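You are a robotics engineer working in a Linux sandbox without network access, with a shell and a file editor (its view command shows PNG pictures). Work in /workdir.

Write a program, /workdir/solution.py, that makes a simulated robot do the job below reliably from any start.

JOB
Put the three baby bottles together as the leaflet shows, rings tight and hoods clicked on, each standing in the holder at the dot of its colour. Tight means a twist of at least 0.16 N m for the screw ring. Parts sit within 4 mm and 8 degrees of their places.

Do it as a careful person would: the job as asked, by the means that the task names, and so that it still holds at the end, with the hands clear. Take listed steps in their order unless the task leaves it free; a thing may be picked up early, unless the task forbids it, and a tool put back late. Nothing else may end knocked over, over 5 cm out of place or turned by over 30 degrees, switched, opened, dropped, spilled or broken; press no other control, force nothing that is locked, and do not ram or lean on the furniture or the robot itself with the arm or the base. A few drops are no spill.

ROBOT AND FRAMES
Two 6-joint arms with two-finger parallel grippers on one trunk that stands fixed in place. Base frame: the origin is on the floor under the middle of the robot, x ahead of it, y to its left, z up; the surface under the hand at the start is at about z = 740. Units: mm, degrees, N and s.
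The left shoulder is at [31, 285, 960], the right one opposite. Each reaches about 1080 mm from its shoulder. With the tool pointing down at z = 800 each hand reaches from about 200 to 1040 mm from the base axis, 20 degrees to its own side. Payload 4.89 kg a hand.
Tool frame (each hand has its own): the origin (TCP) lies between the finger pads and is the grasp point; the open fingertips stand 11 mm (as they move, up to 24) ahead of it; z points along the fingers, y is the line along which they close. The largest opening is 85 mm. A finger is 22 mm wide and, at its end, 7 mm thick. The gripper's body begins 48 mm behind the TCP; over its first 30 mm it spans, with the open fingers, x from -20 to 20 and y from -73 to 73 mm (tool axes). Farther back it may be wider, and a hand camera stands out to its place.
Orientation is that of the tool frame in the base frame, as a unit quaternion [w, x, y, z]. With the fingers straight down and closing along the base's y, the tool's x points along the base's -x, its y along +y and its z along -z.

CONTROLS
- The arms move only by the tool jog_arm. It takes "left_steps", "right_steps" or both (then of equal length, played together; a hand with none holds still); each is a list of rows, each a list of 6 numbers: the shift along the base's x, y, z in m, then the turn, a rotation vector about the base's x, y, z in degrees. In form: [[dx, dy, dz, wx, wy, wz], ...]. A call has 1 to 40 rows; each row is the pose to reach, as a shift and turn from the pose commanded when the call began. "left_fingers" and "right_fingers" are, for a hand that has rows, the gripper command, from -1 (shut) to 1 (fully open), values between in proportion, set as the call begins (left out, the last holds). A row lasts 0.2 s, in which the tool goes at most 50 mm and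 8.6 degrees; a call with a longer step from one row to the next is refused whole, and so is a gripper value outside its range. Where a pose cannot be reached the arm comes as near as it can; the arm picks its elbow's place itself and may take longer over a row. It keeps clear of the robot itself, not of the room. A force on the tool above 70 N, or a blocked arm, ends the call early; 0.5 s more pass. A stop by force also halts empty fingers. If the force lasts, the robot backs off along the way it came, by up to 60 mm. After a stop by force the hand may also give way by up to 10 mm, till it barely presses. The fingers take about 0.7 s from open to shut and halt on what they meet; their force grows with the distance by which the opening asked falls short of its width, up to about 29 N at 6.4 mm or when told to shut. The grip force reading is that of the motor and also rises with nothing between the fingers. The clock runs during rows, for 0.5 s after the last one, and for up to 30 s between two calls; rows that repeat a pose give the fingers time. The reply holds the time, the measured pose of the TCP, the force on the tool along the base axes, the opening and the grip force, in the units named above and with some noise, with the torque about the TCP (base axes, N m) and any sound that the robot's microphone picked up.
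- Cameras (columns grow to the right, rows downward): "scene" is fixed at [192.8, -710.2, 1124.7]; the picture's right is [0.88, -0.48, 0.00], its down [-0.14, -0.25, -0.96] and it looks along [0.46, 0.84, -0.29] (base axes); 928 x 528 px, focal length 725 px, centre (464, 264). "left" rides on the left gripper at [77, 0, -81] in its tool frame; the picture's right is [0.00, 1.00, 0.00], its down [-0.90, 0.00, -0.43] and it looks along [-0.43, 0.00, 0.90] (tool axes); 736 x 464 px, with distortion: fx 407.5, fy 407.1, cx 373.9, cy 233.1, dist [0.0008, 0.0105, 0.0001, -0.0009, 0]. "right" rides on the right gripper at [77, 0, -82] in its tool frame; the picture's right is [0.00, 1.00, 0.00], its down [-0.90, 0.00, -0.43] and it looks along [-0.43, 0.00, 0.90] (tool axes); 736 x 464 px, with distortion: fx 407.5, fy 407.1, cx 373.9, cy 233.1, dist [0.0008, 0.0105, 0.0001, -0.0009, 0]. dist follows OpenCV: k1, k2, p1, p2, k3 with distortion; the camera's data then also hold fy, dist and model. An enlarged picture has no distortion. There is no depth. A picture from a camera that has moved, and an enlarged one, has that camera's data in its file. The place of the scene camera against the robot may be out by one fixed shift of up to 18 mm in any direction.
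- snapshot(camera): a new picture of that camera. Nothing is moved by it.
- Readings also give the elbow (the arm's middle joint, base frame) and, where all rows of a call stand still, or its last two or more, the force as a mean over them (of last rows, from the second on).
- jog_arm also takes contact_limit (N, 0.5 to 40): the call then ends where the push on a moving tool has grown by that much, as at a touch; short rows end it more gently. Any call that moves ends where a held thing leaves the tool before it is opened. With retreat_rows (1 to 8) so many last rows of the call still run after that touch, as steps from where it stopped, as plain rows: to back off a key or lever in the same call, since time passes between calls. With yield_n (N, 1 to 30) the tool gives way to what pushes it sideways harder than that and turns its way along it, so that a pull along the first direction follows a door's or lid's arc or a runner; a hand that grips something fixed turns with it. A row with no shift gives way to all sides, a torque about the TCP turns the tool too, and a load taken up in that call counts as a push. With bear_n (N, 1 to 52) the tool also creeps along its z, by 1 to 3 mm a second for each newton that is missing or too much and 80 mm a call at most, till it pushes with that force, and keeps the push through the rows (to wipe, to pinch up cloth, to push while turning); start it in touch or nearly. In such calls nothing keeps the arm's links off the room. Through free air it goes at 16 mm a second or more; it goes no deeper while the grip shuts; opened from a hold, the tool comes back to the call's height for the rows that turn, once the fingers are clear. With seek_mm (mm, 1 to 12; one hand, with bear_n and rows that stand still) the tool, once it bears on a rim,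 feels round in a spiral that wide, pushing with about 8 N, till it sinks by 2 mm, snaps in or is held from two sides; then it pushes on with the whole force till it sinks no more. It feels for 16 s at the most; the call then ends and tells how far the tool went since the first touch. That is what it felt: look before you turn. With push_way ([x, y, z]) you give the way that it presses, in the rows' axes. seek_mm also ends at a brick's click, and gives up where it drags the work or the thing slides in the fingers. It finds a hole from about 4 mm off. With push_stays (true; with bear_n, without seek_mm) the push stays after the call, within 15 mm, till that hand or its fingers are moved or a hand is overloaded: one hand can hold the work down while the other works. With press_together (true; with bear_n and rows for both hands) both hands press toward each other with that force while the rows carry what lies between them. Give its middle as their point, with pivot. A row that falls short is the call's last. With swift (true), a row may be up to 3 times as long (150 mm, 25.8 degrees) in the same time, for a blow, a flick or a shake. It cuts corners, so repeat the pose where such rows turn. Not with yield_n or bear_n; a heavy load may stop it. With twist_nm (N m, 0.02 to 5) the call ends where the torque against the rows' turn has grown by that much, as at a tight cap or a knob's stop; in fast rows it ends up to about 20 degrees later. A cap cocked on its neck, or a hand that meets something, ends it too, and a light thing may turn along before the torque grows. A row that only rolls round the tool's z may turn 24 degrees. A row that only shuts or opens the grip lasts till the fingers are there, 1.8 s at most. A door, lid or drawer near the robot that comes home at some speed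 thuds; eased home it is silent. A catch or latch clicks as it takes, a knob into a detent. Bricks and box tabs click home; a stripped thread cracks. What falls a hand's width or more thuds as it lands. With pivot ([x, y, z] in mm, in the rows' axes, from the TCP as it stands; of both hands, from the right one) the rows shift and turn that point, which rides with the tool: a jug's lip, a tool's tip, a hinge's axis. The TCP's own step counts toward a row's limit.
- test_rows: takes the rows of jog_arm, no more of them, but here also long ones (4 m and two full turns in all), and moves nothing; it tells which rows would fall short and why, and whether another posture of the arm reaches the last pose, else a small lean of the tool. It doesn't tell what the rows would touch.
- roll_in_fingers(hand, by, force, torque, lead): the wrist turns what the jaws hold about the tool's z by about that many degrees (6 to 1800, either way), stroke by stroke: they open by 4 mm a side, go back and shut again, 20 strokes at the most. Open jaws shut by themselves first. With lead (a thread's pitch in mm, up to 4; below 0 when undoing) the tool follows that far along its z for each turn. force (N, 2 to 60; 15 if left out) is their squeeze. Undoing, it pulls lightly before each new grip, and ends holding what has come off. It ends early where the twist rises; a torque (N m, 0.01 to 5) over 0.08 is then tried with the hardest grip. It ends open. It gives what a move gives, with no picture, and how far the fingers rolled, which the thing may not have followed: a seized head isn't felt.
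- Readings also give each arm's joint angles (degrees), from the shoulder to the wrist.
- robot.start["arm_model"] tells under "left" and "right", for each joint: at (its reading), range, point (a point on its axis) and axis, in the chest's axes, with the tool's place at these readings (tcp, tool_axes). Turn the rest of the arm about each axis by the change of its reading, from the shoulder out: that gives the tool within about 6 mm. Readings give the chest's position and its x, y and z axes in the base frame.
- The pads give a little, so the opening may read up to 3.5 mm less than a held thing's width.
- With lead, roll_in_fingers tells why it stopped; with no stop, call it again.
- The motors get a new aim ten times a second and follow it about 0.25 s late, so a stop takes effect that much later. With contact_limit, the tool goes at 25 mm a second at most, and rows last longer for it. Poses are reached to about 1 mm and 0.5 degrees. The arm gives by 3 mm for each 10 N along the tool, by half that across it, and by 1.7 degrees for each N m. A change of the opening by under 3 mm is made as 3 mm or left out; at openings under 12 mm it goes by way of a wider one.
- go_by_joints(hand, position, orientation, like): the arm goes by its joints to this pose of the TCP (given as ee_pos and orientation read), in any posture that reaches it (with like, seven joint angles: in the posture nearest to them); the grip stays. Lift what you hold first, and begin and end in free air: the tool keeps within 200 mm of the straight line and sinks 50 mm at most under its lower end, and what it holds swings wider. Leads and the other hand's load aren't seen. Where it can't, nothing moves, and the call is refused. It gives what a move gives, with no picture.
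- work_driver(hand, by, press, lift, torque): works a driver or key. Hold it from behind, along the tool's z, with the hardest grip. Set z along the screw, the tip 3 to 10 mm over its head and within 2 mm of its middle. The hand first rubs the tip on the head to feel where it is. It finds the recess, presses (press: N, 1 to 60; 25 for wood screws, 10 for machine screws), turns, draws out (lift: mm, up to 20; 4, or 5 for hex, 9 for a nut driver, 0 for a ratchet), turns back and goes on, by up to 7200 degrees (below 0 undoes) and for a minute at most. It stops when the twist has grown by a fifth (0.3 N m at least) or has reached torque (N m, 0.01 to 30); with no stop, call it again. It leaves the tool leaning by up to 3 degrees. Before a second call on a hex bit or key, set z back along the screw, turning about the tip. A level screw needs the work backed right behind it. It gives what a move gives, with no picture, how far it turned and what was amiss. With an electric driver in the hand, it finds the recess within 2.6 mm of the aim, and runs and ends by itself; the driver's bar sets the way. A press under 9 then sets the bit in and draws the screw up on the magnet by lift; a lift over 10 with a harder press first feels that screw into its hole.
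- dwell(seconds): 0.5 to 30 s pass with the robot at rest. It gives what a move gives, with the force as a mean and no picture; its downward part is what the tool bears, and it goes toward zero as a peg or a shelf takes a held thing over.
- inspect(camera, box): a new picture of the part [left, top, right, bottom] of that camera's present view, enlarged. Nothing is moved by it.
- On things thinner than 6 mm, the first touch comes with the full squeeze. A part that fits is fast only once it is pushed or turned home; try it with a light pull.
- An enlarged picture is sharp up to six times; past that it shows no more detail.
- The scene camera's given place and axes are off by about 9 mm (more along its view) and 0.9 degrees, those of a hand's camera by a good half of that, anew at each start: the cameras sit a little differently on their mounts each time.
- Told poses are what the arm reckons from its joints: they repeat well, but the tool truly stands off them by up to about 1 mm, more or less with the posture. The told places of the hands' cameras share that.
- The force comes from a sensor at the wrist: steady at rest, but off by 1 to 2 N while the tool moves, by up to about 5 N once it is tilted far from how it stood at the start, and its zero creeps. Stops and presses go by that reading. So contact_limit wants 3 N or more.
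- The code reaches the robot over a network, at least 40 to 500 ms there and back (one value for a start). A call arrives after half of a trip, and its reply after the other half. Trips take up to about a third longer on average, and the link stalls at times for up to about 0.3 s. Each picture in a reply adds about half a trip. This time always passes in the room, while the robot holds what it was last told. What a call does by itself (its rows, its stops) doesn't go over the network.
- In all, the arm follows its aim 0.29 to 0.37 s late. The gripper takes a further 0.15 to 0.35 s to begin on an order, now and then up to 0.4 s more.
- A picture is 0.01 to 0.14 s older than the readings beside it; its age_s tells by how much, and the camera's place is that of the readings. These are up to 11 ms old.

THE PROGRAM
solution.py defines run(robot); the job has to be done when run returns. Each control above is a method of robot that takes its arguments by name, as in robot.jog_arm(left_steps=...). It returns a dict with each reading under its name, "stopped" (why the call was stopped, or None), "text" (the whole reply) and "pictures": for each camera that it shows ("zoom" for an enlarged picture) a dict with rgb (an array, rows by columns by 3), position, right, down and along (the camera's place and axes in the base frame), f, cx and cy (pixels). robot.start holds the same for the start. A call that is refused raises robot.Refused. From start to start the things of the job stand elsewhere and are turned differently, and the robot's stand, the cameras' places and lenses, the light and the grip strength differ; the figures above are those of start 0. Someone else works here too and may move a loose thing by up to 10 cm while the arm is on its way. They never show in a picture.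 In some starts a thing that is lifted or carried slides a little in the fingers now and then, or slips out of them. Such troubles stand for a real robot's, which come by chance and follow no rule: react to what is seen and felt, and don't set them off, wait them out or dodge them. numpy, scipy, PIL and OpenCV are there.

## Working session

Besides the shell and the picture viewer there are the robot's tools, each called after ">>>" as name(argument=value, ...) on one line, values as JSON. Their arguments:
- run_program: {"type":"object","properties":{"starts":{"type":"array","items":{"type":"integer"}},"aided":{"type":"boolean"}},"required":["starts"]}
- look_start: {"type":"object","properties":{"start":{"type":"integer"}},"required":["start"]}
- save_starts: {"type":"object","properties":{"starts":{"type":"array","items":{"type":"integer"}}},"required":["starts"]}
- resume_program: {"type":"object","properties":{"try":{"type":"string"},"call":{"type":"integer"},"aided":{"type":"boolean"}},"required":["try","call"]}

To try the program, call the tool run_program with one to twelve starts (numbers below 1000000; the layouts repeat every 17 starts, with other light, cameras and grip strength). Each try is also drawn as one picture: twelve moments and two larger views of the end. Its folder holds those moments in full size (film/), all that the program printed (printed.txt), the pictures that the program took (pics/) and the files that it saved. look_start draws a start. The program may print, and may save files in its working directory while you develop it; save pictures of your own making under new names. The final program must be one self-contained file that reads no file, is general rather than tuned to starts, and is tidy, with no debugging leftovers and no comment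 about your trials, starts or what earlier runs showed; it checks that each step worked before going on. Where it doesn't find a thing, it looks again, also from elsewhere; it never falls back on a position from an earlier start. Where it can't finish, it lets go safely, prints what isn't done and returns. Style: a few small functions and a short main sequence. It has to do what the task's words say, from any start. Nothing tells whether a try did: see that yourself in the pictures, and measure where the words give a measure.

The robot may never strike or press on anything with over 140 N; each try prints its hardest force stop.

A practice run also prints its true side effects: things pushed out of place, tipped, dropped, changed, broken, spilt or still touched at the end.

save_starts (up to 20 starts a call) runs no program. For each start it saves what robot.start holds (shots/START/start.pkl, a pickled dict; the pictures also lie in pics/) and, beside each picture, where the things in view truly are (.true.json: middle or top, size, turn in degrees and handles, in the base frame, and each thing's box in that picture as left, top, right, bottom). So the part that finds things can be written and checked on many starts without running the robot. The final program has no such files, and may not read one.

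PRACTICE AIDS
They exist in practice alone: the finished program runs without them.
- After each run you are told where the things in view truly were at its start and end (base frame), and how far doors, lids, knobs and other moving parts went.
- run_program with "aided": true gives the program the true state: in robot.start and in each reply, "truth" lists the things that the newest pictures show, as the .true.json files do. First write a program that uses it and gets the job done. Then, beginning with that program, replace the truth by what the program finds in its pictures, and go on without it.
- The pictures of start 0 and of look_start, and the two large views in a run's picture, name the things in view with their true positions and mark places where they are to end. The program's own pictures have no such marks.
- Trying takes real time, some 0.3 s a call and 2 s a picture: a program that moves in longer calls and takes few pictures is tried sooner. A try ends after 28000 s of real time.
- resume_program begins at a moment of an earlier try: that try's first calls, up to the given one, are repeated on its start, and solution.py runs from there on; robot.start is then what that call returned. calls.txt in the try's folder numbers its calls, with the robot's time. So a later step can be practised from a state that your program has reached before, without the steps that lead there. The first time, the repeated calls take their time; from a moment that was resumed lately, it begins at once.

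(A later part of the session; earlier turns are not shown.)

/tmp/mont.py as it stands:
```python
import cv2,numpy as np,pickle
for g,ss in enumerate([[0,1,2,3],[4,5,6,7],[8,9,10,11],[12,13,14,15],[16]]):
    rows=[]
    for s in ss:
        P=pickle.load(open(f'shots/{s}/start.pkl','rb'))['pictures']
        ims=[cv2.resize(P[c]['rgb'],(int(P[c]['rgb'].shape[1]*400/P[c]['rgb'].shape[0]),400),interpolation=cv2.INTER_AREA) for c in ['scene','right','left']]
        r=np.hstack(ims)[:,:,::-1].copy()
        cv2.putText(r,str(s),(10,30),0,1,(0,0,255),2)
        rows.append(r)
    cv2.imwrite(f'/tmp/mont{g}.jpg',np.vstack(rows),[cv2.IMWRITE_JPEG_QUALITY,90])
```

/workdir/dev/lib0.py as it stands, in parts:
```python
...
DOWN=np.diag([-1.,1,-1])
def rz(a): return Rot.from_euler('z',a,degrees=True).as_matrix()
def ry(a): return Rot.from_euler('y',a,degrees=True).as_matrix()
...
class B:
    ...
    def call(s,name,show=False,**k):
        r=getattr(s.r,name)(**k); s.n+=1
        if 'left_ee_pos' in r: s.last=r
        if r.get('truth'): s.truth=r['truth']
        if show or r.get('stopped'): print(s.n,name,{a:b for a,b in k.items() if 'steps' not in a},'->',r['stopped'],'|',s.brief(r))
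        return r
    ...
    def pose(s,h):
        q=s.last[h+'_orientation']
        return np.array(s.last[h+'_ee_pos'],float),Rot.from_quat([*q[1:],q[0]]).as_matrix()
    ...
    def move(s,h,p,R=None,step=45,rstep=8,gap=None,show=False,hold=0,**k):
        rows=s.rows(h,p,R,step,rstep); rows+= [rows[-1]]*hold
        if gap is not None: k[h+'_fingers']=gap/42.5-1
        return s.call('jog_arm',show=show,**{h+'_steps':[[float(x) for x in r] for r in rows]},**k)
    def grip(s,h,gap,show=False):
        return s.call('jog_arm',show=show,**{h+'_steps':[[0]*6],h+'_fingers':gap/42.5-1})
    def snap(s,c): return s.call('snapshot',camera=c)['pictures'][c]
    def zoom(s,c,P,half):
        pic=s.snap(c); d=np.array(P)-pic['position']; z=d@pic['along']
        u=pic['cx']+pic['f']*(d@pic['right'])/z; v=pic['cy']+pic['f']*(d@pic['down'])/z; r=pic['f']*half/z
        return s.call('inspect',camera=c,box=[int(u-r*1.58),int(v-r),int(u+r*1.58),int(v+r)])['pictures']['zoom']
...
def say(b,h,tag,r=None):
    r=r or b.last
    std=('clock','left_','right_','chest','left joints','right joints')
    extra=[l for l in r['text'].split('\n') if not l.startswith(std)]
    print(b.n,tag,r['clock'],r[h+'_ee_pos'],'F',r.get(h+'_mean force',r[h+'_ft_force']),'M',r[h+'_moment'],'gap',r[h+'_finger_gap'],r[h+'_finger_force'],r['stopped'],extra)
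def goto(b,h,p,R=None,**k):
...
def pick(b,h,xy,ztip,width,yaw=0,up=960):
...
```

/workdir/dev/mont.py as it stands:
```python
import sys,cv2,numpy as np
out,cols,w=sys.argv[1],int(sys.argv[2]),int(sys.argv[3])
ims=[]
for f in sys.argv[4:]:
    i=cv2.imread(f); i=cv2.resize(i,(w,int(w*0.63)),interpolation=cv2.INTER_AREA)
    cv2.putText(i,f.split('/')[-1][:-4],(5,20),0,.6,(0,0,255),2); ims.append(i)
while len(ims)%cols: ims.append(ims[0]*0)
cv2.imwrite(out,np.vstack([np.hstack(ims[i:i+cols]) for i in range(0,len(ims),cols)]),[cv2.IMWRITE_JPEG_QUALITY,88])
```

```bash
cd /workdir; cat runs/006_start8/printed.txt | cut -c1-700
```

```text
[690.  236.6 767. ]
bottle holder [677.0, 151.0, 767.0] 0
baby bottle [767.0, -32.0, 805.0] 0
vent insert [633.0, 441.0, 760.0] 0
bottle teat [609.0, -87.0, 768.0] 0
baby bottle [825.0, 473.0, 805.0] 0
vent insert [562.0, 99.0, 760.0] 0
bottle teat [550.0, -212.0, 763.0] 20
baby bottle [801.0, -129.0, 805.0] 0
vent insert [596.0, 383.0, 760.0] 0
bottle teat [538.0, -97.0, 768.0] 0
screw ring [722.0, 333.0, 759.0] 0
bottle hood [688.0, -49.0, 772.0] 0
screw ring [614.0, -167.0, 759.0] 0
bottle hood [804.0, 346.0, 772.0] 0
screw ring [741.0, 462.0, 759.0] 0
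bottle hood [789.0, 185.0, 772.0] 0
5 at 7.9 [766.9, -31.7, 828.1] F [-0.4, -0.1, 0.2] M [0.01, -0.06, 0.01] gap 72.0 0.2 None []
6 grip 10.1 [766.8, -31.9, 829.5] F [-0.36, -0.97, 2.97] M [0.05, 0.05, 0.01] gap 48.4 26.7 None []
7 lift 11.6 [766.8, -31.9, 977.9] F [-0.4, -0.1, -0.7] M [0.01, -0.05, -0.02] gap 48.4 26.8 None []
10 over 15.4 [690.7, 236.3, 868.2] F [-0.24, 0.12, -0.49] M [0.02, -0.05, 0.01] gap 48.4 26.5 None []
12 jog_arm {'contact_limit': 6} -> stopped in row 2 (right hand): the force on the tool changed by as much as was asked; the commanded pose now lies on the row's line, as far along as the tool got | clock: 17.8 ; left_ee_pos: [449.9, 450.1, 1000.2] ; left_ft_force: [0.4, -0.3, -0.2] ; left_moment: [0.04, 0.07, 0.0] ; left_finger_gap: 85.1 ; left_finger_force: 0.1 ; right_ee_pos: [689.5, 236.2, 835.5] ; right_ft_force: [-0.4, -0.2, 0.8] ; right_moment: [0.01, -0.08, -0.02] ; right_finger_gap: 48.4 ; right_finger_force: 26.3 ; right joints allow a turn about the tool's z of: [130.0, -210.0] ; stopped in row 2 (right hand): the force on the tool changed by as much as was asked; the commanded po
12 down 17.8 [689.5, 236.2, 835.5] F [-0.4, -0.2, 0.8] M [0.01, -0.08, -0.02] gap 48.4 26.3 stopped in row 2 (right hand): the force on the tool changed by as much as was asked; the commanded pose now lies on the row's line, as far along as the tool got ["stopped in row 2 (right hand): the force on the tool changed by as much as was asked; the commanded pose now lies on the row's line, as far along as the tool got"]
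13 seek 35.2 [692.4, 237.0, 835.6] F [-0.64, -0.18, 7.56] M [0.07, -0.08, 0.02] gap 48.4 27.2 None ['the right tool went since the first touch: [2.9, 0.6, -0.1]']
14 dwell 36.3 [692.4, 236.9, 835.6] F [-1.52, 2.81, 7.84] M [0.05, -0.13, 0.01] gap 48.4 26.7 None []
17 twist 40.5 [692.9, 236.2, 835.3] F [0.2, 1.4, 7.8] M [0.02, 0.0, 0.04] gap 48.4 26.4 None []
18 dwell 41.6 [692.8, 236.1, 835.3] F [0.35, 1.22, 7.32] M [0.01, -0.03, -0.01] gap 48.4 26.7 None []
[{'name': 'bottle holder', 'centre': [677.0, 152.0, 767.0], 'size': [262.0, 96.0, 34.0], 'yaw': -93.0, 'tilt': 0, 'foot_top_z': [750.0, 784.0]}, {'name': 'baby bottle', 'centre': [692.0, 237.0, 811.0], 'size': [52.0, 52.0, 110.0], 'yaw': -118.0, 'tilt': 0, 'foot_top_z': [756.0, 866.0]}, {'name': 'baby bottle', 'centre': [825.0, 473.0, 805.0], 'size': [52.0, 52.0, 110.0], 'yaw': 52.0, 'tilt': 0, 'foot_top_z': [750.0, 860.0]}, {'name': 'baby bottle', 'centre': [801.0, -129.0, 805.0], 'size': [52.0, 52.0, 110.0], 'yaw': -43.0, 'tilt': 0, 'foot_top_z': [750.0, 860.0]}]
```

```bash
cd /workdir; sed -i "s/if show or r.get('stopped'): print/if show: print/" dev/lib0.py; sed -i "s/r\['stopped'\],extra)/[e[:110] for e in extra])/" dev/lib0.py; cat dev/lib0.py > solution.py; cat >> solution.py <<'EOF'
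def tr(b,*names):
    b.snap('scene'); print('   ',[(t['name'],t['centre'],t['tilt'],t['yaw']) for t in b.truth if np.hypot(t['centre'][0]-692,t['centre'][1]-237)<40])
def fine(b,h,p,R):
    for i in range(3):
        b.move(h,p,R,hold=1)
        e=np.array(p)-b.pose(h)[0]; print('   err',e)
        if np.abs(e[:2]).max()<.3: break
def run(robot):
    b=B(robot); cup=np.array([692,237.])
    h='right'
    z=pick(b,h,[562,99],750+11,34,up=930)
    b.snap(h)
    b.move(h,[*cup,930],DOWN); fine(b,h,[*cup,z+116+4],DOWN); b.snap(h)
    b.move(h,[*cup,z+116-18],DOWN,contact_limit=4); say(b,h,'down')
    b.zoom('scene',[*cup,865],40)
    b.grip(h,50); say(b,h,'open'); b.move(h,[*cup,930],DOWN,gap=50); tr(b)
    b.grip(h,0); b.move(h,[*cup,900],DOWN)
    b.move(h,[*cup,885],DOWN,contact_limit=4); say(b,h,'touch')
    b.call('jog_arm',right_steps=[[0]*6]*8,bear_n=20); say(b,h,'press')
    b.move(h,[*cup,950],DOWN); tr(b)
    z=pick(b,h,[609,-87],750+4,25,up=950)
    b.snap(h)
    b.move(h,[*cup,950],DOWN); fine(b,h,[*cup,z+118+10],DOWN); b.snap(h)
    b.move(h,[*cup,z+118-4],DOWN,contact_limit=4); say(b,h,'down')
    b.call('jog_arm',right_steps=[[0]*6]*8,bear_n=12); say(b,h,'press')
    b.zoom('scene',[*cup,865],40)
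    b.grip(h,50); say(b,h,'open'); b.move(h,[*cup,980],DOWN,gap=50); tr(b)
    b.move(h,[600,-100,980],DOWN)
    b.move('left',[600,450,980],DOWN)
    h='left'
    z=pick(b,h,[722,333],750+1.5,50,up=980)
    b.snap(h)
    b.move(h,[*cup,980],DOWN); fine(b,h,[*cup,z+104+55],DOWN); b.snap(h)
    b.move(h,[*cup,z+104-4],DOWN,contact_limit=4); say(b,h,'down')
    b.zoom('scene',[*cup,865],40); tr(b)
EOF
```

```text
(no output)
```

>>> resume_program(try="006_start8", call=22, aided=true)

```text
start 8: the program ran to its end; ended at 121 s after 59 calls; force stops 0; side effects: baby ring0 is still touched; picture: runs/007_start8/film.png
truly, at the start (base frame, mm): bottle holder middle [677.0, 151.0, 767.0], turned -92.0 degrees; baby bottle middle [767.0, -32.0, 805.0], turned -98.0 degrees; vent insert middle [633.0, 441.0, 760.0], turned -130.0 degrees; bottle teat middle [609.0, -87.0, 768.0], turned -146.0 degrees; baby bottle middle [825.0, 473.0, 805.0], turned 52.0 degrees; vent insert middle [562.0, 99.0, 760.0], turned -99.0 degrees; bottle teat middle [550.0, -212.0, 763.0], turned 133.0 degrees; baby bottle middle [801.0, -129.0, 805.0], turned -43.0 degrees; vent insert middle [596.0, 383.0, 760.0], turned 132.0 degrees; bottle teat middle [538.0, -97.0, 768.0], turned -158.0 degrees; screw ring middle [722.0, 333.0, 759.0], turned -115.0 degrees; bottle hood middle [688.0, -49.0, 772.0], turned -92.0 degrees; screw ring middle [614.0, -167.0, 759.0], turned 178.0 degrees; bottle hood middle [804.0, 346.0, 772.0], turned -92.0 degrees; screw ring middle [741.0, 462.0, 759.0], turned -123.0 degrees; bottle hood middle [789.0, 185.0, 772.0], turned 83.0 degrees
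truly, at the end (base frame, mm): bottle holder middle [677.0, 152.0, 767.0], turned -93.0 degrees; baby bottle middle [693.0, 237.0, 811.0], turned -118.0 degrees; vent insert middle [633.0, 441.0, 760.0], turned -130.0 degrees; bottle teat middle [614.0, 189.0, 768.0], turned 30.0 degrees; baby bottle middle [825.0, 473.0, 805.0], turned 52.0 degrees; vent insert middle [692.0, 237.0, 862.0], turned -100.0 degrees; bottle teat middle [550.0, -212.0, 763.0], turned 133.0 degrees; baby bottle middle [801.0, -129.0, 805.0], turned -43.0 degrees; vent insert middle [596.0, 383.0, 760.0], turned 132.0 degrees; bottle teat middle [538.0, -97.0, 768.0], turned -158.0 degrees; screw ring middle [693.0, 237.0, 870.0], turned -115.0 degrees; bottle hood middle [688.0, -49.0, 772.0], turned -92.0 degrees; screw ring middle [614.0, -167.0, 759.0], turned 178.0 degrees; bottle hood middle [804.0, 346.0, 772.0], turned -92.0 degrees; screw ring middle [741.0, 462.0, 759.0], turned -123.0 degrees; bottle hood middle [789.0, 185.0, 772.0], turned 83.0 degrees
  err [ 4.2   4.5  -7.45]
   err [ 3.2   3.8  -5.05]
   err [ 3.    3.6  -2.85]
13 down 64.8 [691.3, 236.0, 887.2] F [-0.2, 0.2, 0.7] M [0.0, -0.02, 0.0] gap 33.7 26.7 ['stopped in row 1 (right hand): the force on the tool changed by as much as was asked; the commanded pose now l']
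16 open 66.3 [691.3, 236.0, 887.2] F [-0.08, 0.08, 0.13] M [-0.03, -0.02, 0.0] gap 50.4 0.1 []
    [('baby bottle', [692.0, 237.0, 811.0], 0, -118.0), ('vent insert', [691.0, 237.0, 862.0], 0, -100.0)]
21 touch 71.2 [690.0, 235.2, 895.5] F [-0.4, -0.2, 0.5] M [0.01, -0.02, 0.01] gap 0.0 19.8 ['stopped in row 1 (right hand): the force on the tool changed by as much as was asked; the commanded pose now l']
22 press 73.5 [689.9, 235.3, 895.2] F [-0.97, -0.57, 16.51] M [-0.02, -0.01, -0.01] gap 0.0 16.8 []
    [('baby bottle', [692.0, 237.0, 811.0], 0, -118.0), ('vent insert', [691.0, 237.0, 862.0], 0, -100.0)]
28 at 83.0 [609.3, -86.9, 778.7] F [-0.5, -0.3, 0.4] M [0.03, -0.06, -0.01] gap 47.5 0.1 []
29 grip 84.5 [609.4, -87.0, 778.7] F [-0.29, -0.19, 0.37] M [0.02, -0.01, -0.01] gap 18.4 27.0 []
30 lift 86.0 [608.7, -87.4, 949.9] F [-0.4, 0.2, 0.0] M [-0.04, -0.06, -0.02] gap 18.0 27.0 []
   err [  3.5   11.4  -21.66]
   err [  3.3    7.   -10.06]
   err [ 2.5   4.8  -4.66]
37 down 93.3 [689.5, 234.3, 900.6] F [-0.5, -0.2, 1.4] M [0.01, -0.05, -0.01] gap 18.0 26.6 ['stopped in row 1 (right hand): the force on the tool changed by as much as was asked; the commanded pose now l']
38 press 95.6 [689.8, 234.7, 900.5] F [-0.96, -0.81, 9.83] M [0.09, -0.04, -0.01] gap 18.0 26.7 []
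41 open 98.2 [689.6, 234.5, 900.6] F [-0.53, -0.26, 0.48] M [0.02, -0.09, -0.01] gap 49.7 0.1 []
    [('baby bottle', [692.0, 238.0, 811.0], 0, -118.0), ('bottle teat', [686.0, 233.0, 888.0], 10, -148.0), ('vent insert', [692.0, 237.0, 862.0], 0, -100.0)]
49 at 109.8 [722.3, 333.3, 772.6] F [0.4, -0.3, -0.2] M [0.05, 0.06, 0.02] gap 72.4 0.1 []
50 grip 112.9 [723.0, 332.8, 772.8] F [0.42, -0.34, -0.15] M [0.01, 0.01, 0.01] gap 49.7 26.7 []
51 lift 114.7 [721.3, 332.7, 980.2] F [-0.3, 0.0, -0.7] M [0.0, -0.04, 0.01] gap 49.7 26.8 []
   err [-0.3  0.  -0.1]
56 down 120.5 [693.1, 237.2, 883.0] F [0.6, 0.6, 1.5] M [-0.05, 0.04, 0.02] gap 49.7 27.0 ['stopped in row 2 (left hand): the force on the tool changed by as much as was asked; the commanded pose now li']
    [('baby bottle', [693.0, 237.0, 811.0], 0, -118.0), ('vent insert', [692.0, 237.0, 862.0], 0, -100.0), ('screw ring', [693.0, 237.0, 870.0], 0, -115.0)]
```

```bash
cd /workdir; ls runs; d=$(ls -d runs/007*); cat $d/printed.txt | cut -c1-400; tail -1 $d/calls.txt; python3 dev/mont.py /tmp/a.jpg 3 600 $(ls $d/pics/*.png | grep -v scene | tail -9)
```

```text
002_start0
003_start0
004_start0
005_start0
006_start8
007_start8
4 at 55.0 [562.2, 98.6, 784.5] F [-0.5, 0.0, 0.4] M [-0.02, -0.06, 0.0] gap 56.9 0.1 []
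5 grip 56.5 [562.2, 98.6, 784.6] F [-0.76, 0.13, 0.44] M [-0.03, -0.09, -0.01] gap 33.7 26.8 []
6 lift 58.1 [561.8, 99.0, 929.7] F [-0.1, -0.1, -0.1] M [0.01, 0.0, -0.01] gap 33.7 26.8 []
   err [ 4.2   4.5  -7.45]
   err [ 3.2   3.8  -5.05]
   err [ 3.    3.6  -2.85]
13 down 64.8 [691.3, 236.0, 887.2] F [-0.2, 0.2, 0.7] M [0.0, -0.02, 0.0] gap 33.7 26.7 ['stopped in row 1 (right hand): the force on the tool changed by as much as was asked; the commanded pose now l']
16 open 66.3 [691.3, 236.0, 887.2] F [-0.08, 0.08, 0.13] M [-0.03, -0.02, 0.0] gap 50.4 0.1 []
    [('baby bottle', [692.0, 237.0, 811.0], 0, -118.0), ('vent insert', [691.0, 237.0, 862.0], 0, -100.0)]
21 touch 71.2 [690.0, 235.2, 895.5] F [-0.4, -0.2, 0.5] M [0.01, -0.02, 0.01] gap 0.0 19.8 ['stopped in row 1 (right hand): the force on the tool changed by as much as was asked; the commanded pose now l']
22 press 73.5 [689.9, 235.3, 895.2] F [-0.97, -0.57, 16.51] M [-0.02, -0.01, -0.01] gap 0.0 16.8 []
    [('baby bottle', [692.0, 237.0, 811.0], 0, -118.0), ('vent insert', [691.0, 237.0, 862.0], 0, -100.0)]
28 at 83.0 [609.3, -86.9, 778.7] F [-0.5, -0.3, 0.4] M [0.03, -0.06, -0.01] gap 47.5 0.1 []
29 grip 84.5 [609.4, -87.0, 778.7] F [-0.29, -0.19, 0.37] M [0.02, -0.01, -0.01] gap 18.4 27.0 []
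30 lift 86.0 [608.7, -87.4, 949.9] F [-0.4, 0.2, 0.0] M [-0.04, -0.06, -0.02] gap 18.0 27.0 []
   err [  3.5   11.4  -21.66]
   err [  3.3    7.   -10.06]
   err [ 2.5   4.8  -4.66]
37 down 93.3 [689.5, 234.3, 900.6] F [-0.5, -0.2, 1.4] M [0.01, -0.05, -0.01] gap 18.0 26.6 ['stopped in row 1 (right hand): the force on the tool changed by as much as was asked; the commanded pose now l']
38 press 95.6 [689.8, 234.7, 900.5] F [-0.96, -0.81, 9.83] M [0.09, -0.04, -0.01] gap 18.0 26.7 []
41 open 98.2 [689.6, 234.5, 900.6] F [-0.53, -0.26, 0.48] M [0.02, -0.09, -0.01] gap 49.7 0.1 []
    [('baby bottle', [692.0, 238.0, 811.0], 0, -118.0), ('bottle teat', [686.0, 233.0, 888.0], 10, -148.0), ('vent insert', [692.0, 237.0, 862.0], 0, -100.0)]
49 at 109.8 [722.3, 333.3, 772.6] F [0.4, -0.3, -0.2] M [0.05, 0.06, 0.02] gap 72.4 0.1 []
50 grip 112.9 [723.0, 332.8, 772.8] F [0.42, -0.34, -0.15] M [0.01, 0.01, 0.01] gap 49.7 26.7 []
51 lift 114.7 [721.3, 332.7, 980.2] F [-0.3, 0.0, -0.7] M [0.0, -0.04, 0.01] gap 49.7 26.8 []
   err [-0.3  0.  -0.1]
56 down 120.5 [693.1, 237.2, 883.0] F [0.6, 0.6, 1.5] M [-0.05, 0.04, 0.02] gap 49.7 27.0 ['stopped in row 2 (left hand): the force on the tool changed by as much as was asked; the commanded pose now li']
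    [('baby bottle', [693.0, 237.0, 811.0], 0, -118.0), ('vent insert', [692.0, 237.0, 862.0], 0, -100.0), ('screw ring', [693.0, 237.0, 870.0], 0, -115.0)]
81 120.8 s snapshot
```

View /tmp/a.jpg

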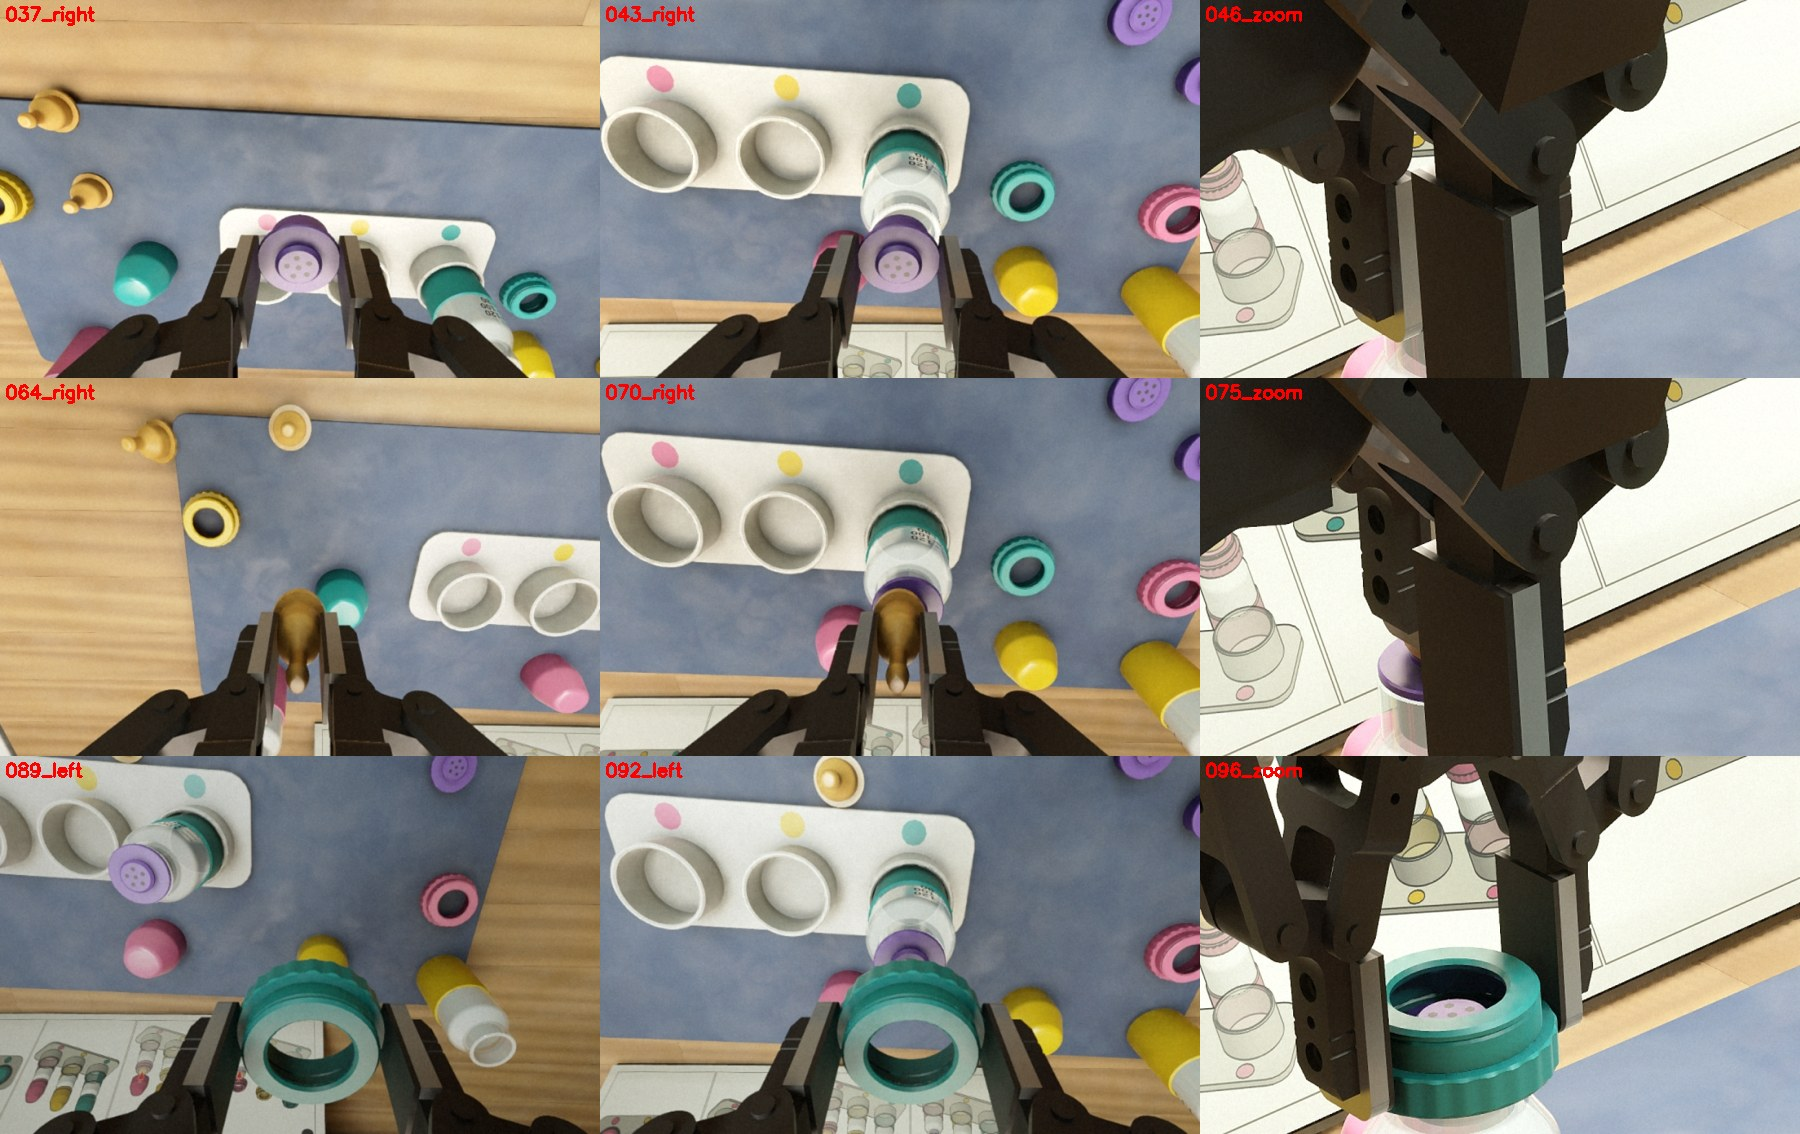

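```bash
cd /workdir; sed -n 43,48p runs/007_start8/calls.txt; cat dev/lib0.py > solution.py; cat >> solution.py <<'EOF'
def tr(b,*names):
    b.snap('scene'); print('   ',[(t['name'],t['centre'],t['tilt'],t['yaw']) for t in b.truth if np.hypot(t['centre'][0]-692,t['centre'][1]-237)<40])
def fine(b,h,p,R):
    for i in range(3):
        b.move(h,p,R,hold=1)
        e=np.array(p)-b.pose(h)[0]; print('   err',e,Rot.from_matrix(R@b.pose(h)[1].T).as_rotvec(degrees=True))
        if np.abs(e[:2]).max()<.3: break
def run(robot):
    b=B(robot); cup=np.array([692,237.])
    b.move('right',[500,-300,980],DOWN,gap=85)
    h='left'
    b.move(h,[600,200,980],DOWN); print(b.pose(h)[0])
    for d in [0,.3,.3,.3,.3,-.3,-.3,-.3,-.3,0,2,-2,20,-20,20,-20]:
        b.call('jog_arm',left_steps=[[d/1000,0,0,0,0,0]]); print(d,b.pose(h)[0],b.last['left_orientation'])
    b.move(h,[609,-87,900],DOWN,gap=45); b.move(h,[609,-87,778.7],DOWN); fine(b,h,[609,-87,778.7],DOWN)
    b.grip(h,23); say(b,h,'grip'); b.move(h,[609,-87,950],DOWN); say(b,h,'lift'); b.snap(h)
    z=778.7
    b.move(h,[*cup,950],DOWN); fine(b,h,[*cup,z+118+10],DOWN); b.snap(h)
    b.move(h,[*cup,z+118-4],DOWN,contact_limit=4); say(b,h,'down')
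    b.call('jog_arm',left_steps=[[0]*6]*8,bear_n=8); say(b,h,'press')
    b.grip(h,50); say(b,h,'open'); b.move(h,[*cup,980],DOWN,gap=50); tr(b); b.zoom('scene',[*cup,865],40)
    z=pick(b,h,[722,333],750+1.5,50,up=980)
    b.move(h,[*cup,980],DOWN); fine(b,h,[*cup,z+104+55],DOWN); b.snap(h)
    b.move(h,[*cup,z+104-4],DOWN,contact_limit=4); say(b,h,'down')
    b.zoom('scene',[*cup,865],40); tr(b)
    g='right'; R=rz(-3)@ry(-65)@DOWN; P=np.array([*cup,818])-R[:,2]*10
    b.move(g,[450,-100,950],DOWN); b.move(g,P-R[:,2]*130+[0,-100,40],R,gap=68); say(b,g,'pre'); print(b.last['right_joint angles'])
    b.move(g,P-R[:,2]*70,R); b.snap(g); b.snap('scene')
    b.move(g,P,R,contact_limit=5); say(b,g,'in'); print(b.last['right_joint angles']); b.snap('scene')
    b.grip(g,0); say(b,g,'hold'); say(b,h,'top'); b.snap(g)
EOF
```

```text
43 71.2 s jog_arm
44 73.5 s jog_arm
45 74.5 s jog_arm
46 74.5 s snapshot
47 75.5 s jog_arm
48 79.0 s jog_arm
```

>>> resume_program(try="007_start8", call=46, aided=true)

```text
start 8: the program ran to its end; ended at 145 s after 59 calls; force stops 0; side effects: baby bottle0 is still touched; baby ring0 is still touched; picture: runs/008_start8/film.png
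truly, at the start (base frame, mm): bottle holder middle [677.0, 151.0, 767.0], turned -92.0 degrees; baby bottle middle [767.0, -32.0, 805.0], turned -98.0 degrees; vent insert middle [633.0, 441.0, 760.0], turned -130.0 degrees; bottle teat middle [609.0, -87.0, 768.0], turned -146.0 degrees; baby bottle middle [825.0, 473.0, 805.0], turned 52.0 degrees; vent insert middle [562.0, 99.0, 760.0], turned -99.0 degrees; bottle teat middle [550.0, -212.0, 763.0], turned 133.0 degrees; baby bottle middle [801.0, -129.0, 805.0], turned -43.0 degrees; vent insert middle [596.0, 383.0, 760.0], turned 132.0 degrees; bottle teat middle [538.0, -97.0, 768.0], turned -158.0 degrees; screw ring middle [722.0, 333.0, 759.0], turned -115.0 degrees; bottle hood middle [688.0, -49.0, 772.0], turned -92.0 degrees; screw ring middle [614.0, -167.0, 759.0], turned 178.0 degrees; bottle hood middle [804.0, 346.0, 772.0], turned -92.0 degrees; screw ring middle [741.0, 462.0, 759.0], turned -123.0 degrees; bottle hood middle [789.0, 185.0, 772.0], turned 83.0 degrees
truly, at the end (base frame, mm): bottle holder middle [677.0, 152.0, 767.0], turned -93.0 degrees; baby bottle middle [693.0, 237.0, 811.0], turned -118.0 degrees; vent insert middle [633.0, 441.0, 760.0], turned -130.0 degrees; bottle teat middle [692.0, 237.0, 887.0], turned -146.0 degrees; baby bottle middle [825.0, 473.0, 805.0], turned 52.0 degrees; vent insert middle [692.0, 237.0, 862.0], turned -100.0 degrees; bottle teat middle [550.0, -212.0, 763.0], turned 133.0 degrees; baby bottle middle [801.0, -129.0, 805.0], turned -43.0 degrees; vent insert middle [596.0, 383.0, 760.0], turned 132.0 degrees; bottle teat middle [538.0, -97.0, 768.0], turned -158.0 degrees; screw ring middle [692.0, 237.0, 870.0], turned -115.0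 degrees; bottle hood middle [688.0, -49.0, 772.0], turned -92.0 degrees; bottle hood middle [804.0, 346.0, 772.0], turned -92.0 degrees; screw ring middle [741.0, 462.0, 759.0], turned -123.0 degrees; bottle hood middle [789.0, 185.0, 772.0], turned 83.0 degrees; draining board middle [696.0, 151.0, 745.0], turned -92.0 degrees
, 1.0, -0.001]
0 [599.9 200.1 979.2] [0.0, -0.001, 1.0, -0.001]
2 [601.4 200.1 979.3] [0.0, -0.001, 1.0, -0.001]
-2 [599.9 200.1 979.2] [0.0, -0.001, 1.0, -0.001]
20 [620.1 199.9 979.9] [-0.001, -0.001, 1.0, 0.0]
-20 [599.9 200.  979.5] [0.001, -0.001, 1.0, -0.001]
20 [619.6 200.2 979.4] [-0.001, -0.001, 1.0, 0.0]
-20 [600.  200.  979.1] [0.001, -0.001, 1.0, -0.001]
   err [-0.5 -0.5  0.1] [ 0.   -0.11 -0.11]
   err [0.4 0.6 0. ] [ 0.   -0.11 -0.11]
   err [0.4 0.7 0. ] [-0.34  0.34 -0.11]
24 grip 103.9 [609.0, -87.3, 778.7] F [0.38, 0.1, 0.04] M [-0.04, 0.07, 0.01] gap 23.9 1.4 []
25 lift 105.4 [608.9, -87.1, 949.7] F [0.8, -0.6, -0.9] M [0.07, 0.12, -0.01] gap 23.9 1.8 []
   err [ 0.   0.1 -0.3] [-0.23  0.    0.  ]
30 down 110.6 [692.1, 236.7, 896.2] F [0.5, -0.1, 1.6] M [0.03, 0.1, 0.01] gap 24.5 2.5 ['stopped in row 1 (left hand): the force on the tool changed by as much as was asked; the commanded pose now li']
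31 press 112.9 [692.4, 236.8, 895.4] F [-0.06, 0.38, 6.29] M [0.16, 0.08, 0.01] gap 25.6 4.5 []
32 open 114.7 [692.3, 236.8, 895.7] F [0.69, 0.0, 0.99] M [0.03, 0.11, 0.01] gap 49.7 0.1 []
    [('baby bottle', [692.0, 237.0, 811.0], 0, -118.0), ('bottle teat', [692.0, 237.0, 886.0], 0, -146.0), ('vent insert', [692.0, 237.0, 862.0], 0, -100.0)]
40 at 121.5 [721.5, 332.5, 773.0] F [0.8, 0.4, 0.7] M [-0.06, 0.13, 0.02] gap 72.7 0.1 []
41 grip 123.7 [721.6, 332.6, 773.0] F [0.81, 0.53, 0.31] M [-0.07, 0.14, 0.01] gap 49.7 26.7 []
42 lift 125.4 [722.0, 333.4, 979.6] F [0.1, 0.4, -1.2] M [-0.04, 0.02, -0.01] gap 49.7 26.8 []
   err [ 0.4  0.1 -0.1] [0. 0. 0.]
   err [ 0.3  0.  -0.1] [0. 0. 0.]
47 down 132.3 [692.5, 237.3, 883.3] F [0.9, -0.6, 0.4] M [0.1, 0.11, 0.01] gap 49.7 26.5 ['stopped in row 2 (left hand): the force on the tool changed by as much as was asked; the commanded pose now li']
    [('baby bottle', [692.0, 237.0, 811.0], 0, -118.0), ('bottle teat', [692.0, 237.0, 887.0], 0, -146.0), ('vent insert', [692.0, 237.0, 862.0], 0, -100.0), ('screw ring', [692.0, 237.0, 870.0], 0, -115.0)]
52 pre 137.1 [565.5, 143.5, 917.5] F [-1.1, -2.6, 1.1] M [0.12, 0.12, 0.3] gap 68.0 0.1 []
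[51.5, 48.0, 0.0, 92.4, 191.5, 137.5, 30.4]
56 in 142.1 [682.9, 237.4, 821.9] F [-1.2, -2.3, 0.3] M [0.07, 0.03, 0.24] gap 68.0 0.1 []
[48.9, 72.1, 0.0, 57.1, 182.8, 135.3, 27.9]
58 hold 144.5 [682.9, 237.0, 822.1] F [-1.28, -2.4, 0.42] M [0.06, 0.06, 0.21] gap 51.7 26.7 []
58 top 144.5 [692.5, 237.4, 883.3] F [0.96, 0.49, 0.18] M [0.05, 0.14, 0.01] gap 49.7 26.9 []
```

```bash
cd /workdir; d=$(ls -d runs/008*); cat $d/printed.txt | cut -c1-300 | head -30; tail -1 $d/calls.txt; python3 dev/mont.py /tmp/a.jpg 3 600 $(ls $d/pics/*.png | tail -6)
```

```text
[600.1 200.  979.1]
0 [600.  200.4 979.3] [0.0, -0.001, 1.0, -0.001]
0.3 [600.  200.4 979.3] [0.0, -0.001, 1.0, -0.001]
0.3 [600.  200.4 979.3] [0.0, -0.001, 1.0, -0.001]
0.3 [600.6 199.4 979.4] [0.0, -0.001, 1.0, 0.0]
0.3 [601.4 200.3 979.2] [0.0, -0.001, 1.0, -0.001]
-0.3 [601.4 200.2 979.2] [0.0, -0.001, 1.0, -0.001]
-0.3 [601.1 199.9 979.1] [0.0, -0.001, 1.0, -0.001]
-0.3 [599.9 200.1 979.2] [0.0, -0.001, 1.0, -0.001]
-0.3 [599.9 200.1 979.2] [0.0, -0.001, 1.0, -0.001]
0 [599.9 200.1 979.2] [0.0, -0.001, 1.0, -0.001]
2 [601.4 200.1 979.3] [0.0, -0.001, 1.0, -0.001]
-2 [599.9 200.1 979.2] [0.0, -0.001, 1.0, -0.001]
20 [620.1 199.9 979.9] [-0.001, -0.001, 1.0, 0.0]
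-20 [599.9 200.  979.5] [0.001, -0.001, 1.0, -0.001]
20 [619.6 200.2 979.4] [-0.001, -0.001, 1.0, 0.0]
-20 [600.  200.  979.1] [0.001, -0.001, 1.0, -0.001]
   err [-0.5 -0.5  0.1] [ 0.   -0.11 -0.11]
   err [0.4 0.6 0. ] [ 0.   -0.11 -0.11]
   err [0.4 0.7 0. ] [-0.34  0.34 -0.11]
24 grip 103.9 [609.0, -87.3, 778.7] F [0.38, 0.1, 0.04] M [-0.04, 0.07, 0.01] gap 23.9 1.4 []
25 lift 105.4 [608.9, -87.1, 949.7] F [0.8, -0.6, -0.9] M [0.07, 0.12, -0.01] gap 23.9 1.8 []
   err [ 0.   0.1 -0.3] [-0.23  0.    0.  ]
30 down 110.6 [692.1, 236.7, 896.2] F [0.5, -0.1, 1.6] M [0.03, 0.1, 0.01] gap 24.5 2.5 ['stopped in row 1 (left hand): the force on the tool changed by as much as was asked; the commanded pose now li']
31 press 112.9 [692.4, 236.8, 895.4] F [-0.06, 0.38, 6.29] M [0.16, 0.08, 0.01] gap 25.6 4.5 []
32 open 114.7 [692.3, 236.8, 895.7] F [0.69, 0.0, 0.99] M [0.03, 0.11, 0.01] gap 49.7 0.1 []
    [('baby bottle', [692.0, 237.0, 811.0], 0, -118.0), ('bottle teat', [692.0, 237.0, 886.0], 0, -146.0), ('vent insert', [692.0, 237.0, 862.0], 0, -100.0)]
40 at 121.5 [721.5, 332.5, 773.0] F [0.8, 0.4, 0.7] M [-0.06, 0.13, 0.02] gap 72.7 0.1 []
41 grip 123.7 [721.6, 332.6, 773.0] F [0.81, 0.53, 0.31] M [-0.07, 0.14, 0.01] gap 49.7 26.7 []
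42 lift 125.4 [722.0, 333.4, 979.6] F [0.1, 0.4, -1.2] M [-0.04, 0.02, -0.01] gap 49.7 26.8 []
105 144.5 s snapshot
```

View /tmp/a.jpg

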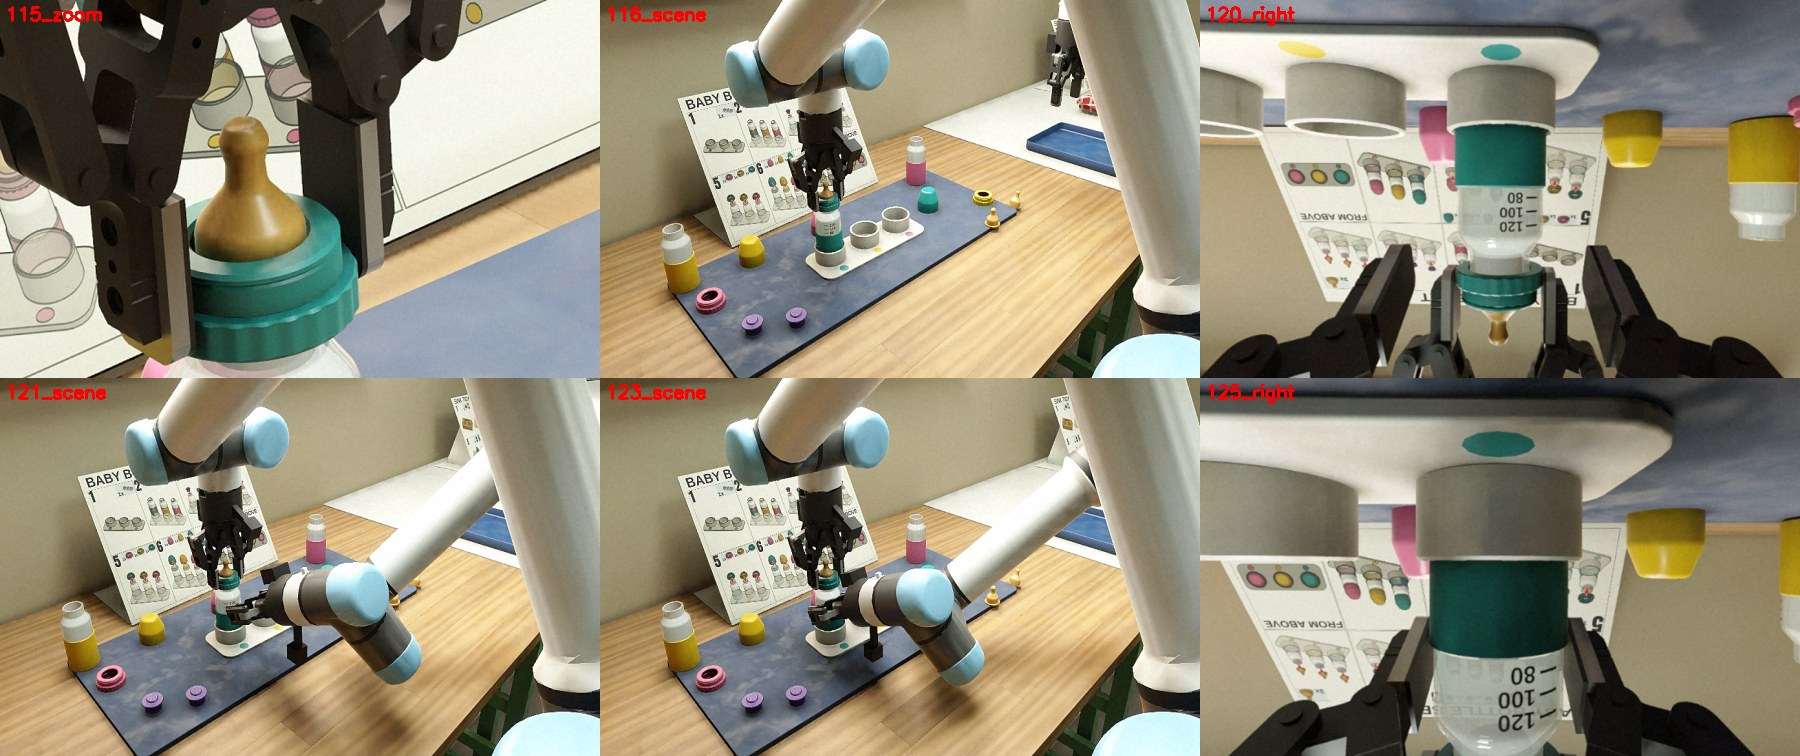

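```bash
cd /workdir; cat dev/lib0.py > solution.py; cat >> solution.py <<'EOF'
def tr(b,*names):
    b.snap('scene'); print('   ',[(t['name'],t['centre'],t['tilt'],t['yaw']) for t in b.truth if np.hypot(t['centre'][0]-692,t['centre'][1]-237)<40 and t['name'] in('baby bottle','screw ring','bottle hood')])
def run(robot):
    b=B(robot); cup=np.array([692,237.]); h='left'
    def turn(a,step=8,**k):
        n=int(np.ceil(abs(a)/step))
        return b.call('jog_arm',left_steps=[[0,0,0,0,0,-a*i/n] for i in range(1,n+1)],**k)
    def yaw(): R=b.pose(h)[1]@DOWN.T; return round(np.degrees(np.arctan2(R[1,0],R[0,0])),1)
    turn(45,bear_n=4,twist_nm=.22); say(b,h,f'turn {yaw()}'); tr(b)
    for i in range(12):
        b.grip(h,58); turn(-45-yaw()*1*-1 if False else -(45-yaw()),20); b.grip(h,0); say(b,h,f'regrip {yaw()}')
        r=turn(90,bear_n=4,twist_nm=.22); say(b,h,f'turn {yaw()}'); print('     ',r['right_moment'],r['right_ft_force']); tr(b)
        if r['stopped']: print(r['stopped']); break
    b.call('dwell',seconds=.6); say(b,h,'dwell')
    b.zoom('scene',[*cup,865],40)
EOF
```

```text
(no output)
```

>>> resume_program(try="008_start8", call=105, aided=true)

```text
start 8: the program ran to its end; ended at 199 s after 35 calls; force stops 0; side effects: baby bottle0 is still touched; baby ring0 is still touched; picture: runs/009_start8/film.png
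truly, at the start (base frame, mm): bottle holder middle [677.0, 151.0, 767.0], turned -92.0 degrees; baby bottle middle [767.0, -32.0, 805.0], turned -98.0 degrees; vent insert middle [633.0, 441.0, 760.0], turned -130.0 degrees; bottle teat middle [609.0, -87.0, 768.0], turned -146.0 degrees; baby bottle middle [825.0, 473.0, 805.0], turned 52.0 degrees; vent insert middle [562.0, 99.0, 760.0], turned -99.0 degrees; bottle teat middle [550.0, -212.0, 763.0], turned 133.0 degrees; baby bottle middle [801.0, -129.0, 805.0], turned -43.0 degrees; vent insert middle [596.0, 383.0, 760.0], turned 132.0 degrees; bottle teat middle [538.0, -97.0, 768.0], turned -158.0 degrees; screw ring middle [722.0, 333.0, 759.0], turned -115.0 degrees; bottle hood middle [688.0, -49.0, 772.0], turned -92.0 degrees; screw ring middle [614.0, -167.0, 759.0], turned 178.0 degrees; bottle hood middle [804.0, 346.0, 772.0], turned -92.0 degrees; screw ring middle [741.0, 462.0, 759.0], turned -123.0 degrees; bottle hood middle [789.0, 185.0, 772.0], turned 83.0 degrees
truly, at the end (base frame, mm): bottle holder middle [678.0, 152.0, 767.0], turned -93.0 degrees; baby bottle middle [692.0, 238.0, 811.0], turned -118.0 degrees; vent insert middle [633.0, 441.0, 760.0], turned -130.0 degrees; bottle teat middle [692.0, 237.0, 887.0], turned -146.0 degrees; baby bottle middle [825.0, 473.0, 805.0], turned 52.0 degrees; vent insert middle [692.0, 237.0, 862.0], turned -100.0 degrees; bottle teat middle [550.0, -212.0, 763.0], turned 133.0 degrees; baby bottle middle [801.0, -129.0, 805.0], turned -43.0 degrees; vent insert middle [596.0, 383.0, 760.0], turned 132.0 degrees; bottle teat middle [538.0, -97.0, 768.0], turned -158.0 degrees; screw ring middle [693.0, 237.0, 865.0], turned 74.0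 degrees; bottle hood middle [688.0, -49.0, 772.0], turned -92.0 degrees; bottle hood middle [804.0, 346.0, 772.0], turned -92.0 degrees; screw ring middle [741.0, 462.0, 759.0], turned -123.0 degrees; bottle hood middle [789.0, 185.0, 772.0], turned 83.0 degrees; draining board middle [696.0, 151.0, 745.0], turned -92.0 degrees
, [693.0, 237.0, 811.0], 0, -118.0), ('screw ring', [693.0, 237.0, 869.0], 0, -160.0)]
5 regrip 45.2 152.1 [692.4, 237.4, 881.3] F [0.8, 0.47, 0.11] M [-0.07, 0.12, 0.02] gap 49.7 26.4 []
6 turn -44.7 155.2 [692.5, 237.4, 880.6] F [-0.8, 0.5, 4.1] M [-0.03, 0.11, 0.04] gap 49.7 26.9 []
      [0.05, 0.04, 0.19] [-1.1, -2.2, 0.2]
    [('baby bottle', [693.0, 237.0, 811.0], 0, -118.0), ('screw ring', [693.0, 237.0, 869.0], 0, 110.0)]
10 regrip 45.0 161.0 [692.8, 237.4, 879.0] F [1.21, 0.13, -0.01] M [-0.05, 0.17, 0.0] gap 49.7 26.6 []
11 turn -45.1 164.2 [692.5, 237.6, 878.1] F [-0.7, 0.4, 4.2] M [-0.02, 0.07, 0.03] gap 49.7 26.2 []
      [0.03, 0.05, 0.17] [-0.9, -2.0, 0.4]
    [('baby bottle', [693.0, 237.0, 811.0], 0, -118.0), ('screw ring', [693.0, 237.0, 868.0], 0, 20.0)]
15 regrip 45.0 169.8 [692.5, 237.3, 877.0] F [0.31, -0.07, -0.12] M [-0.02, 0.03, 0.0] gap 49.7 26.7 []
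16 turn -44.9 172.9 [692.5, 237.5, 876.0] F [0.2, 0.1, 2.9] M [-0.03, 0.08, 0.04] gap 49.7 27.6 []
      [0.03, 0.04, 0.18] [-0.7, -1.9, 0.4]
    [('baby bottle', [692.0, 237.0, 811.0], 0, -118.0), ('screw ring', [693.0, 237.0, 867.0], 0, -70.0)]
20 regrip 45.0 178.1 [692.6, 237.6, 875.1] F [0.73, 0.29, 2.02] M [-0.01, 0.16, 0.01] gap 49.7 27.1 []
21 turn -45.2 181.2 [692.5, 237.6, 874.4] F [-0.4, 0.4, 5.0] M [-0.08, 0.05, 0.05] gap 49.7 26.8 []
      [0.02, 0.02, 0.19] [-1.5, -2.0, 0.3]
    [('baby bottle', [692.0, 237.0, 811.0], 0, -118.0), ('screw ring', [692.0, 237.0, 866.0], 0, -160.0)]
25 regrip 45.1 186.8 [692.4, 237.4, 873.1] F [0.57, 0.4, 0.38] M [-0.07, 0.0, 0.01] gap 49.7 26.5 []
26 turn -45.0 189.9 [692.5, 237.6, 872.1] F [-0.2, 0.5, 4.5] M [-0.05, 0.12, 0.05] gap 49.7 26.7 []
      [0.01, 0.06, 0.16] [-1.2, -2.1, 0.6]
    [('baby bottle', [692.0, 237.0, 811.0], 0, -118.0), ('screw ring', [693.0, 237.0, 866.0], 0, 110.0)]
30 regrip 45.0 195.5 [692.4, 237.4, 870.6] F [1.01, 0.33, 0.45] M [-0.04, 0.12, 0.0] gap 49.7 26.9 []
31 turn 8.0 197.4 [692.4, 237.5, 870.3] F [1.1, 0.1, 1.0] M [0.05, 0.17, -0.26] gap 49.7 26.7 ['stopped in row 7 (left hand): the torque grew by the amount asked; the commanded pose is now the measured one']
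      [0.06, 0.07, 0.49] [-1.0, -3.1, 0.6]
    [('baby bottle', [692.0, 238.0, 811.0], 0, -118.0), ('screw ring', [692.0, 237.0, 865.0], 0, 73.0)]
stopped in row 7 (left hand): the torque grew by the amount asked; the commanded pose is now the measured one
33 dwell 198.7 [692.5, 237.5, 870.3] F [0.98, 0.53, 0.5] M [0.06, 0.18, -0.26] gap 49.7 27.0 []
```

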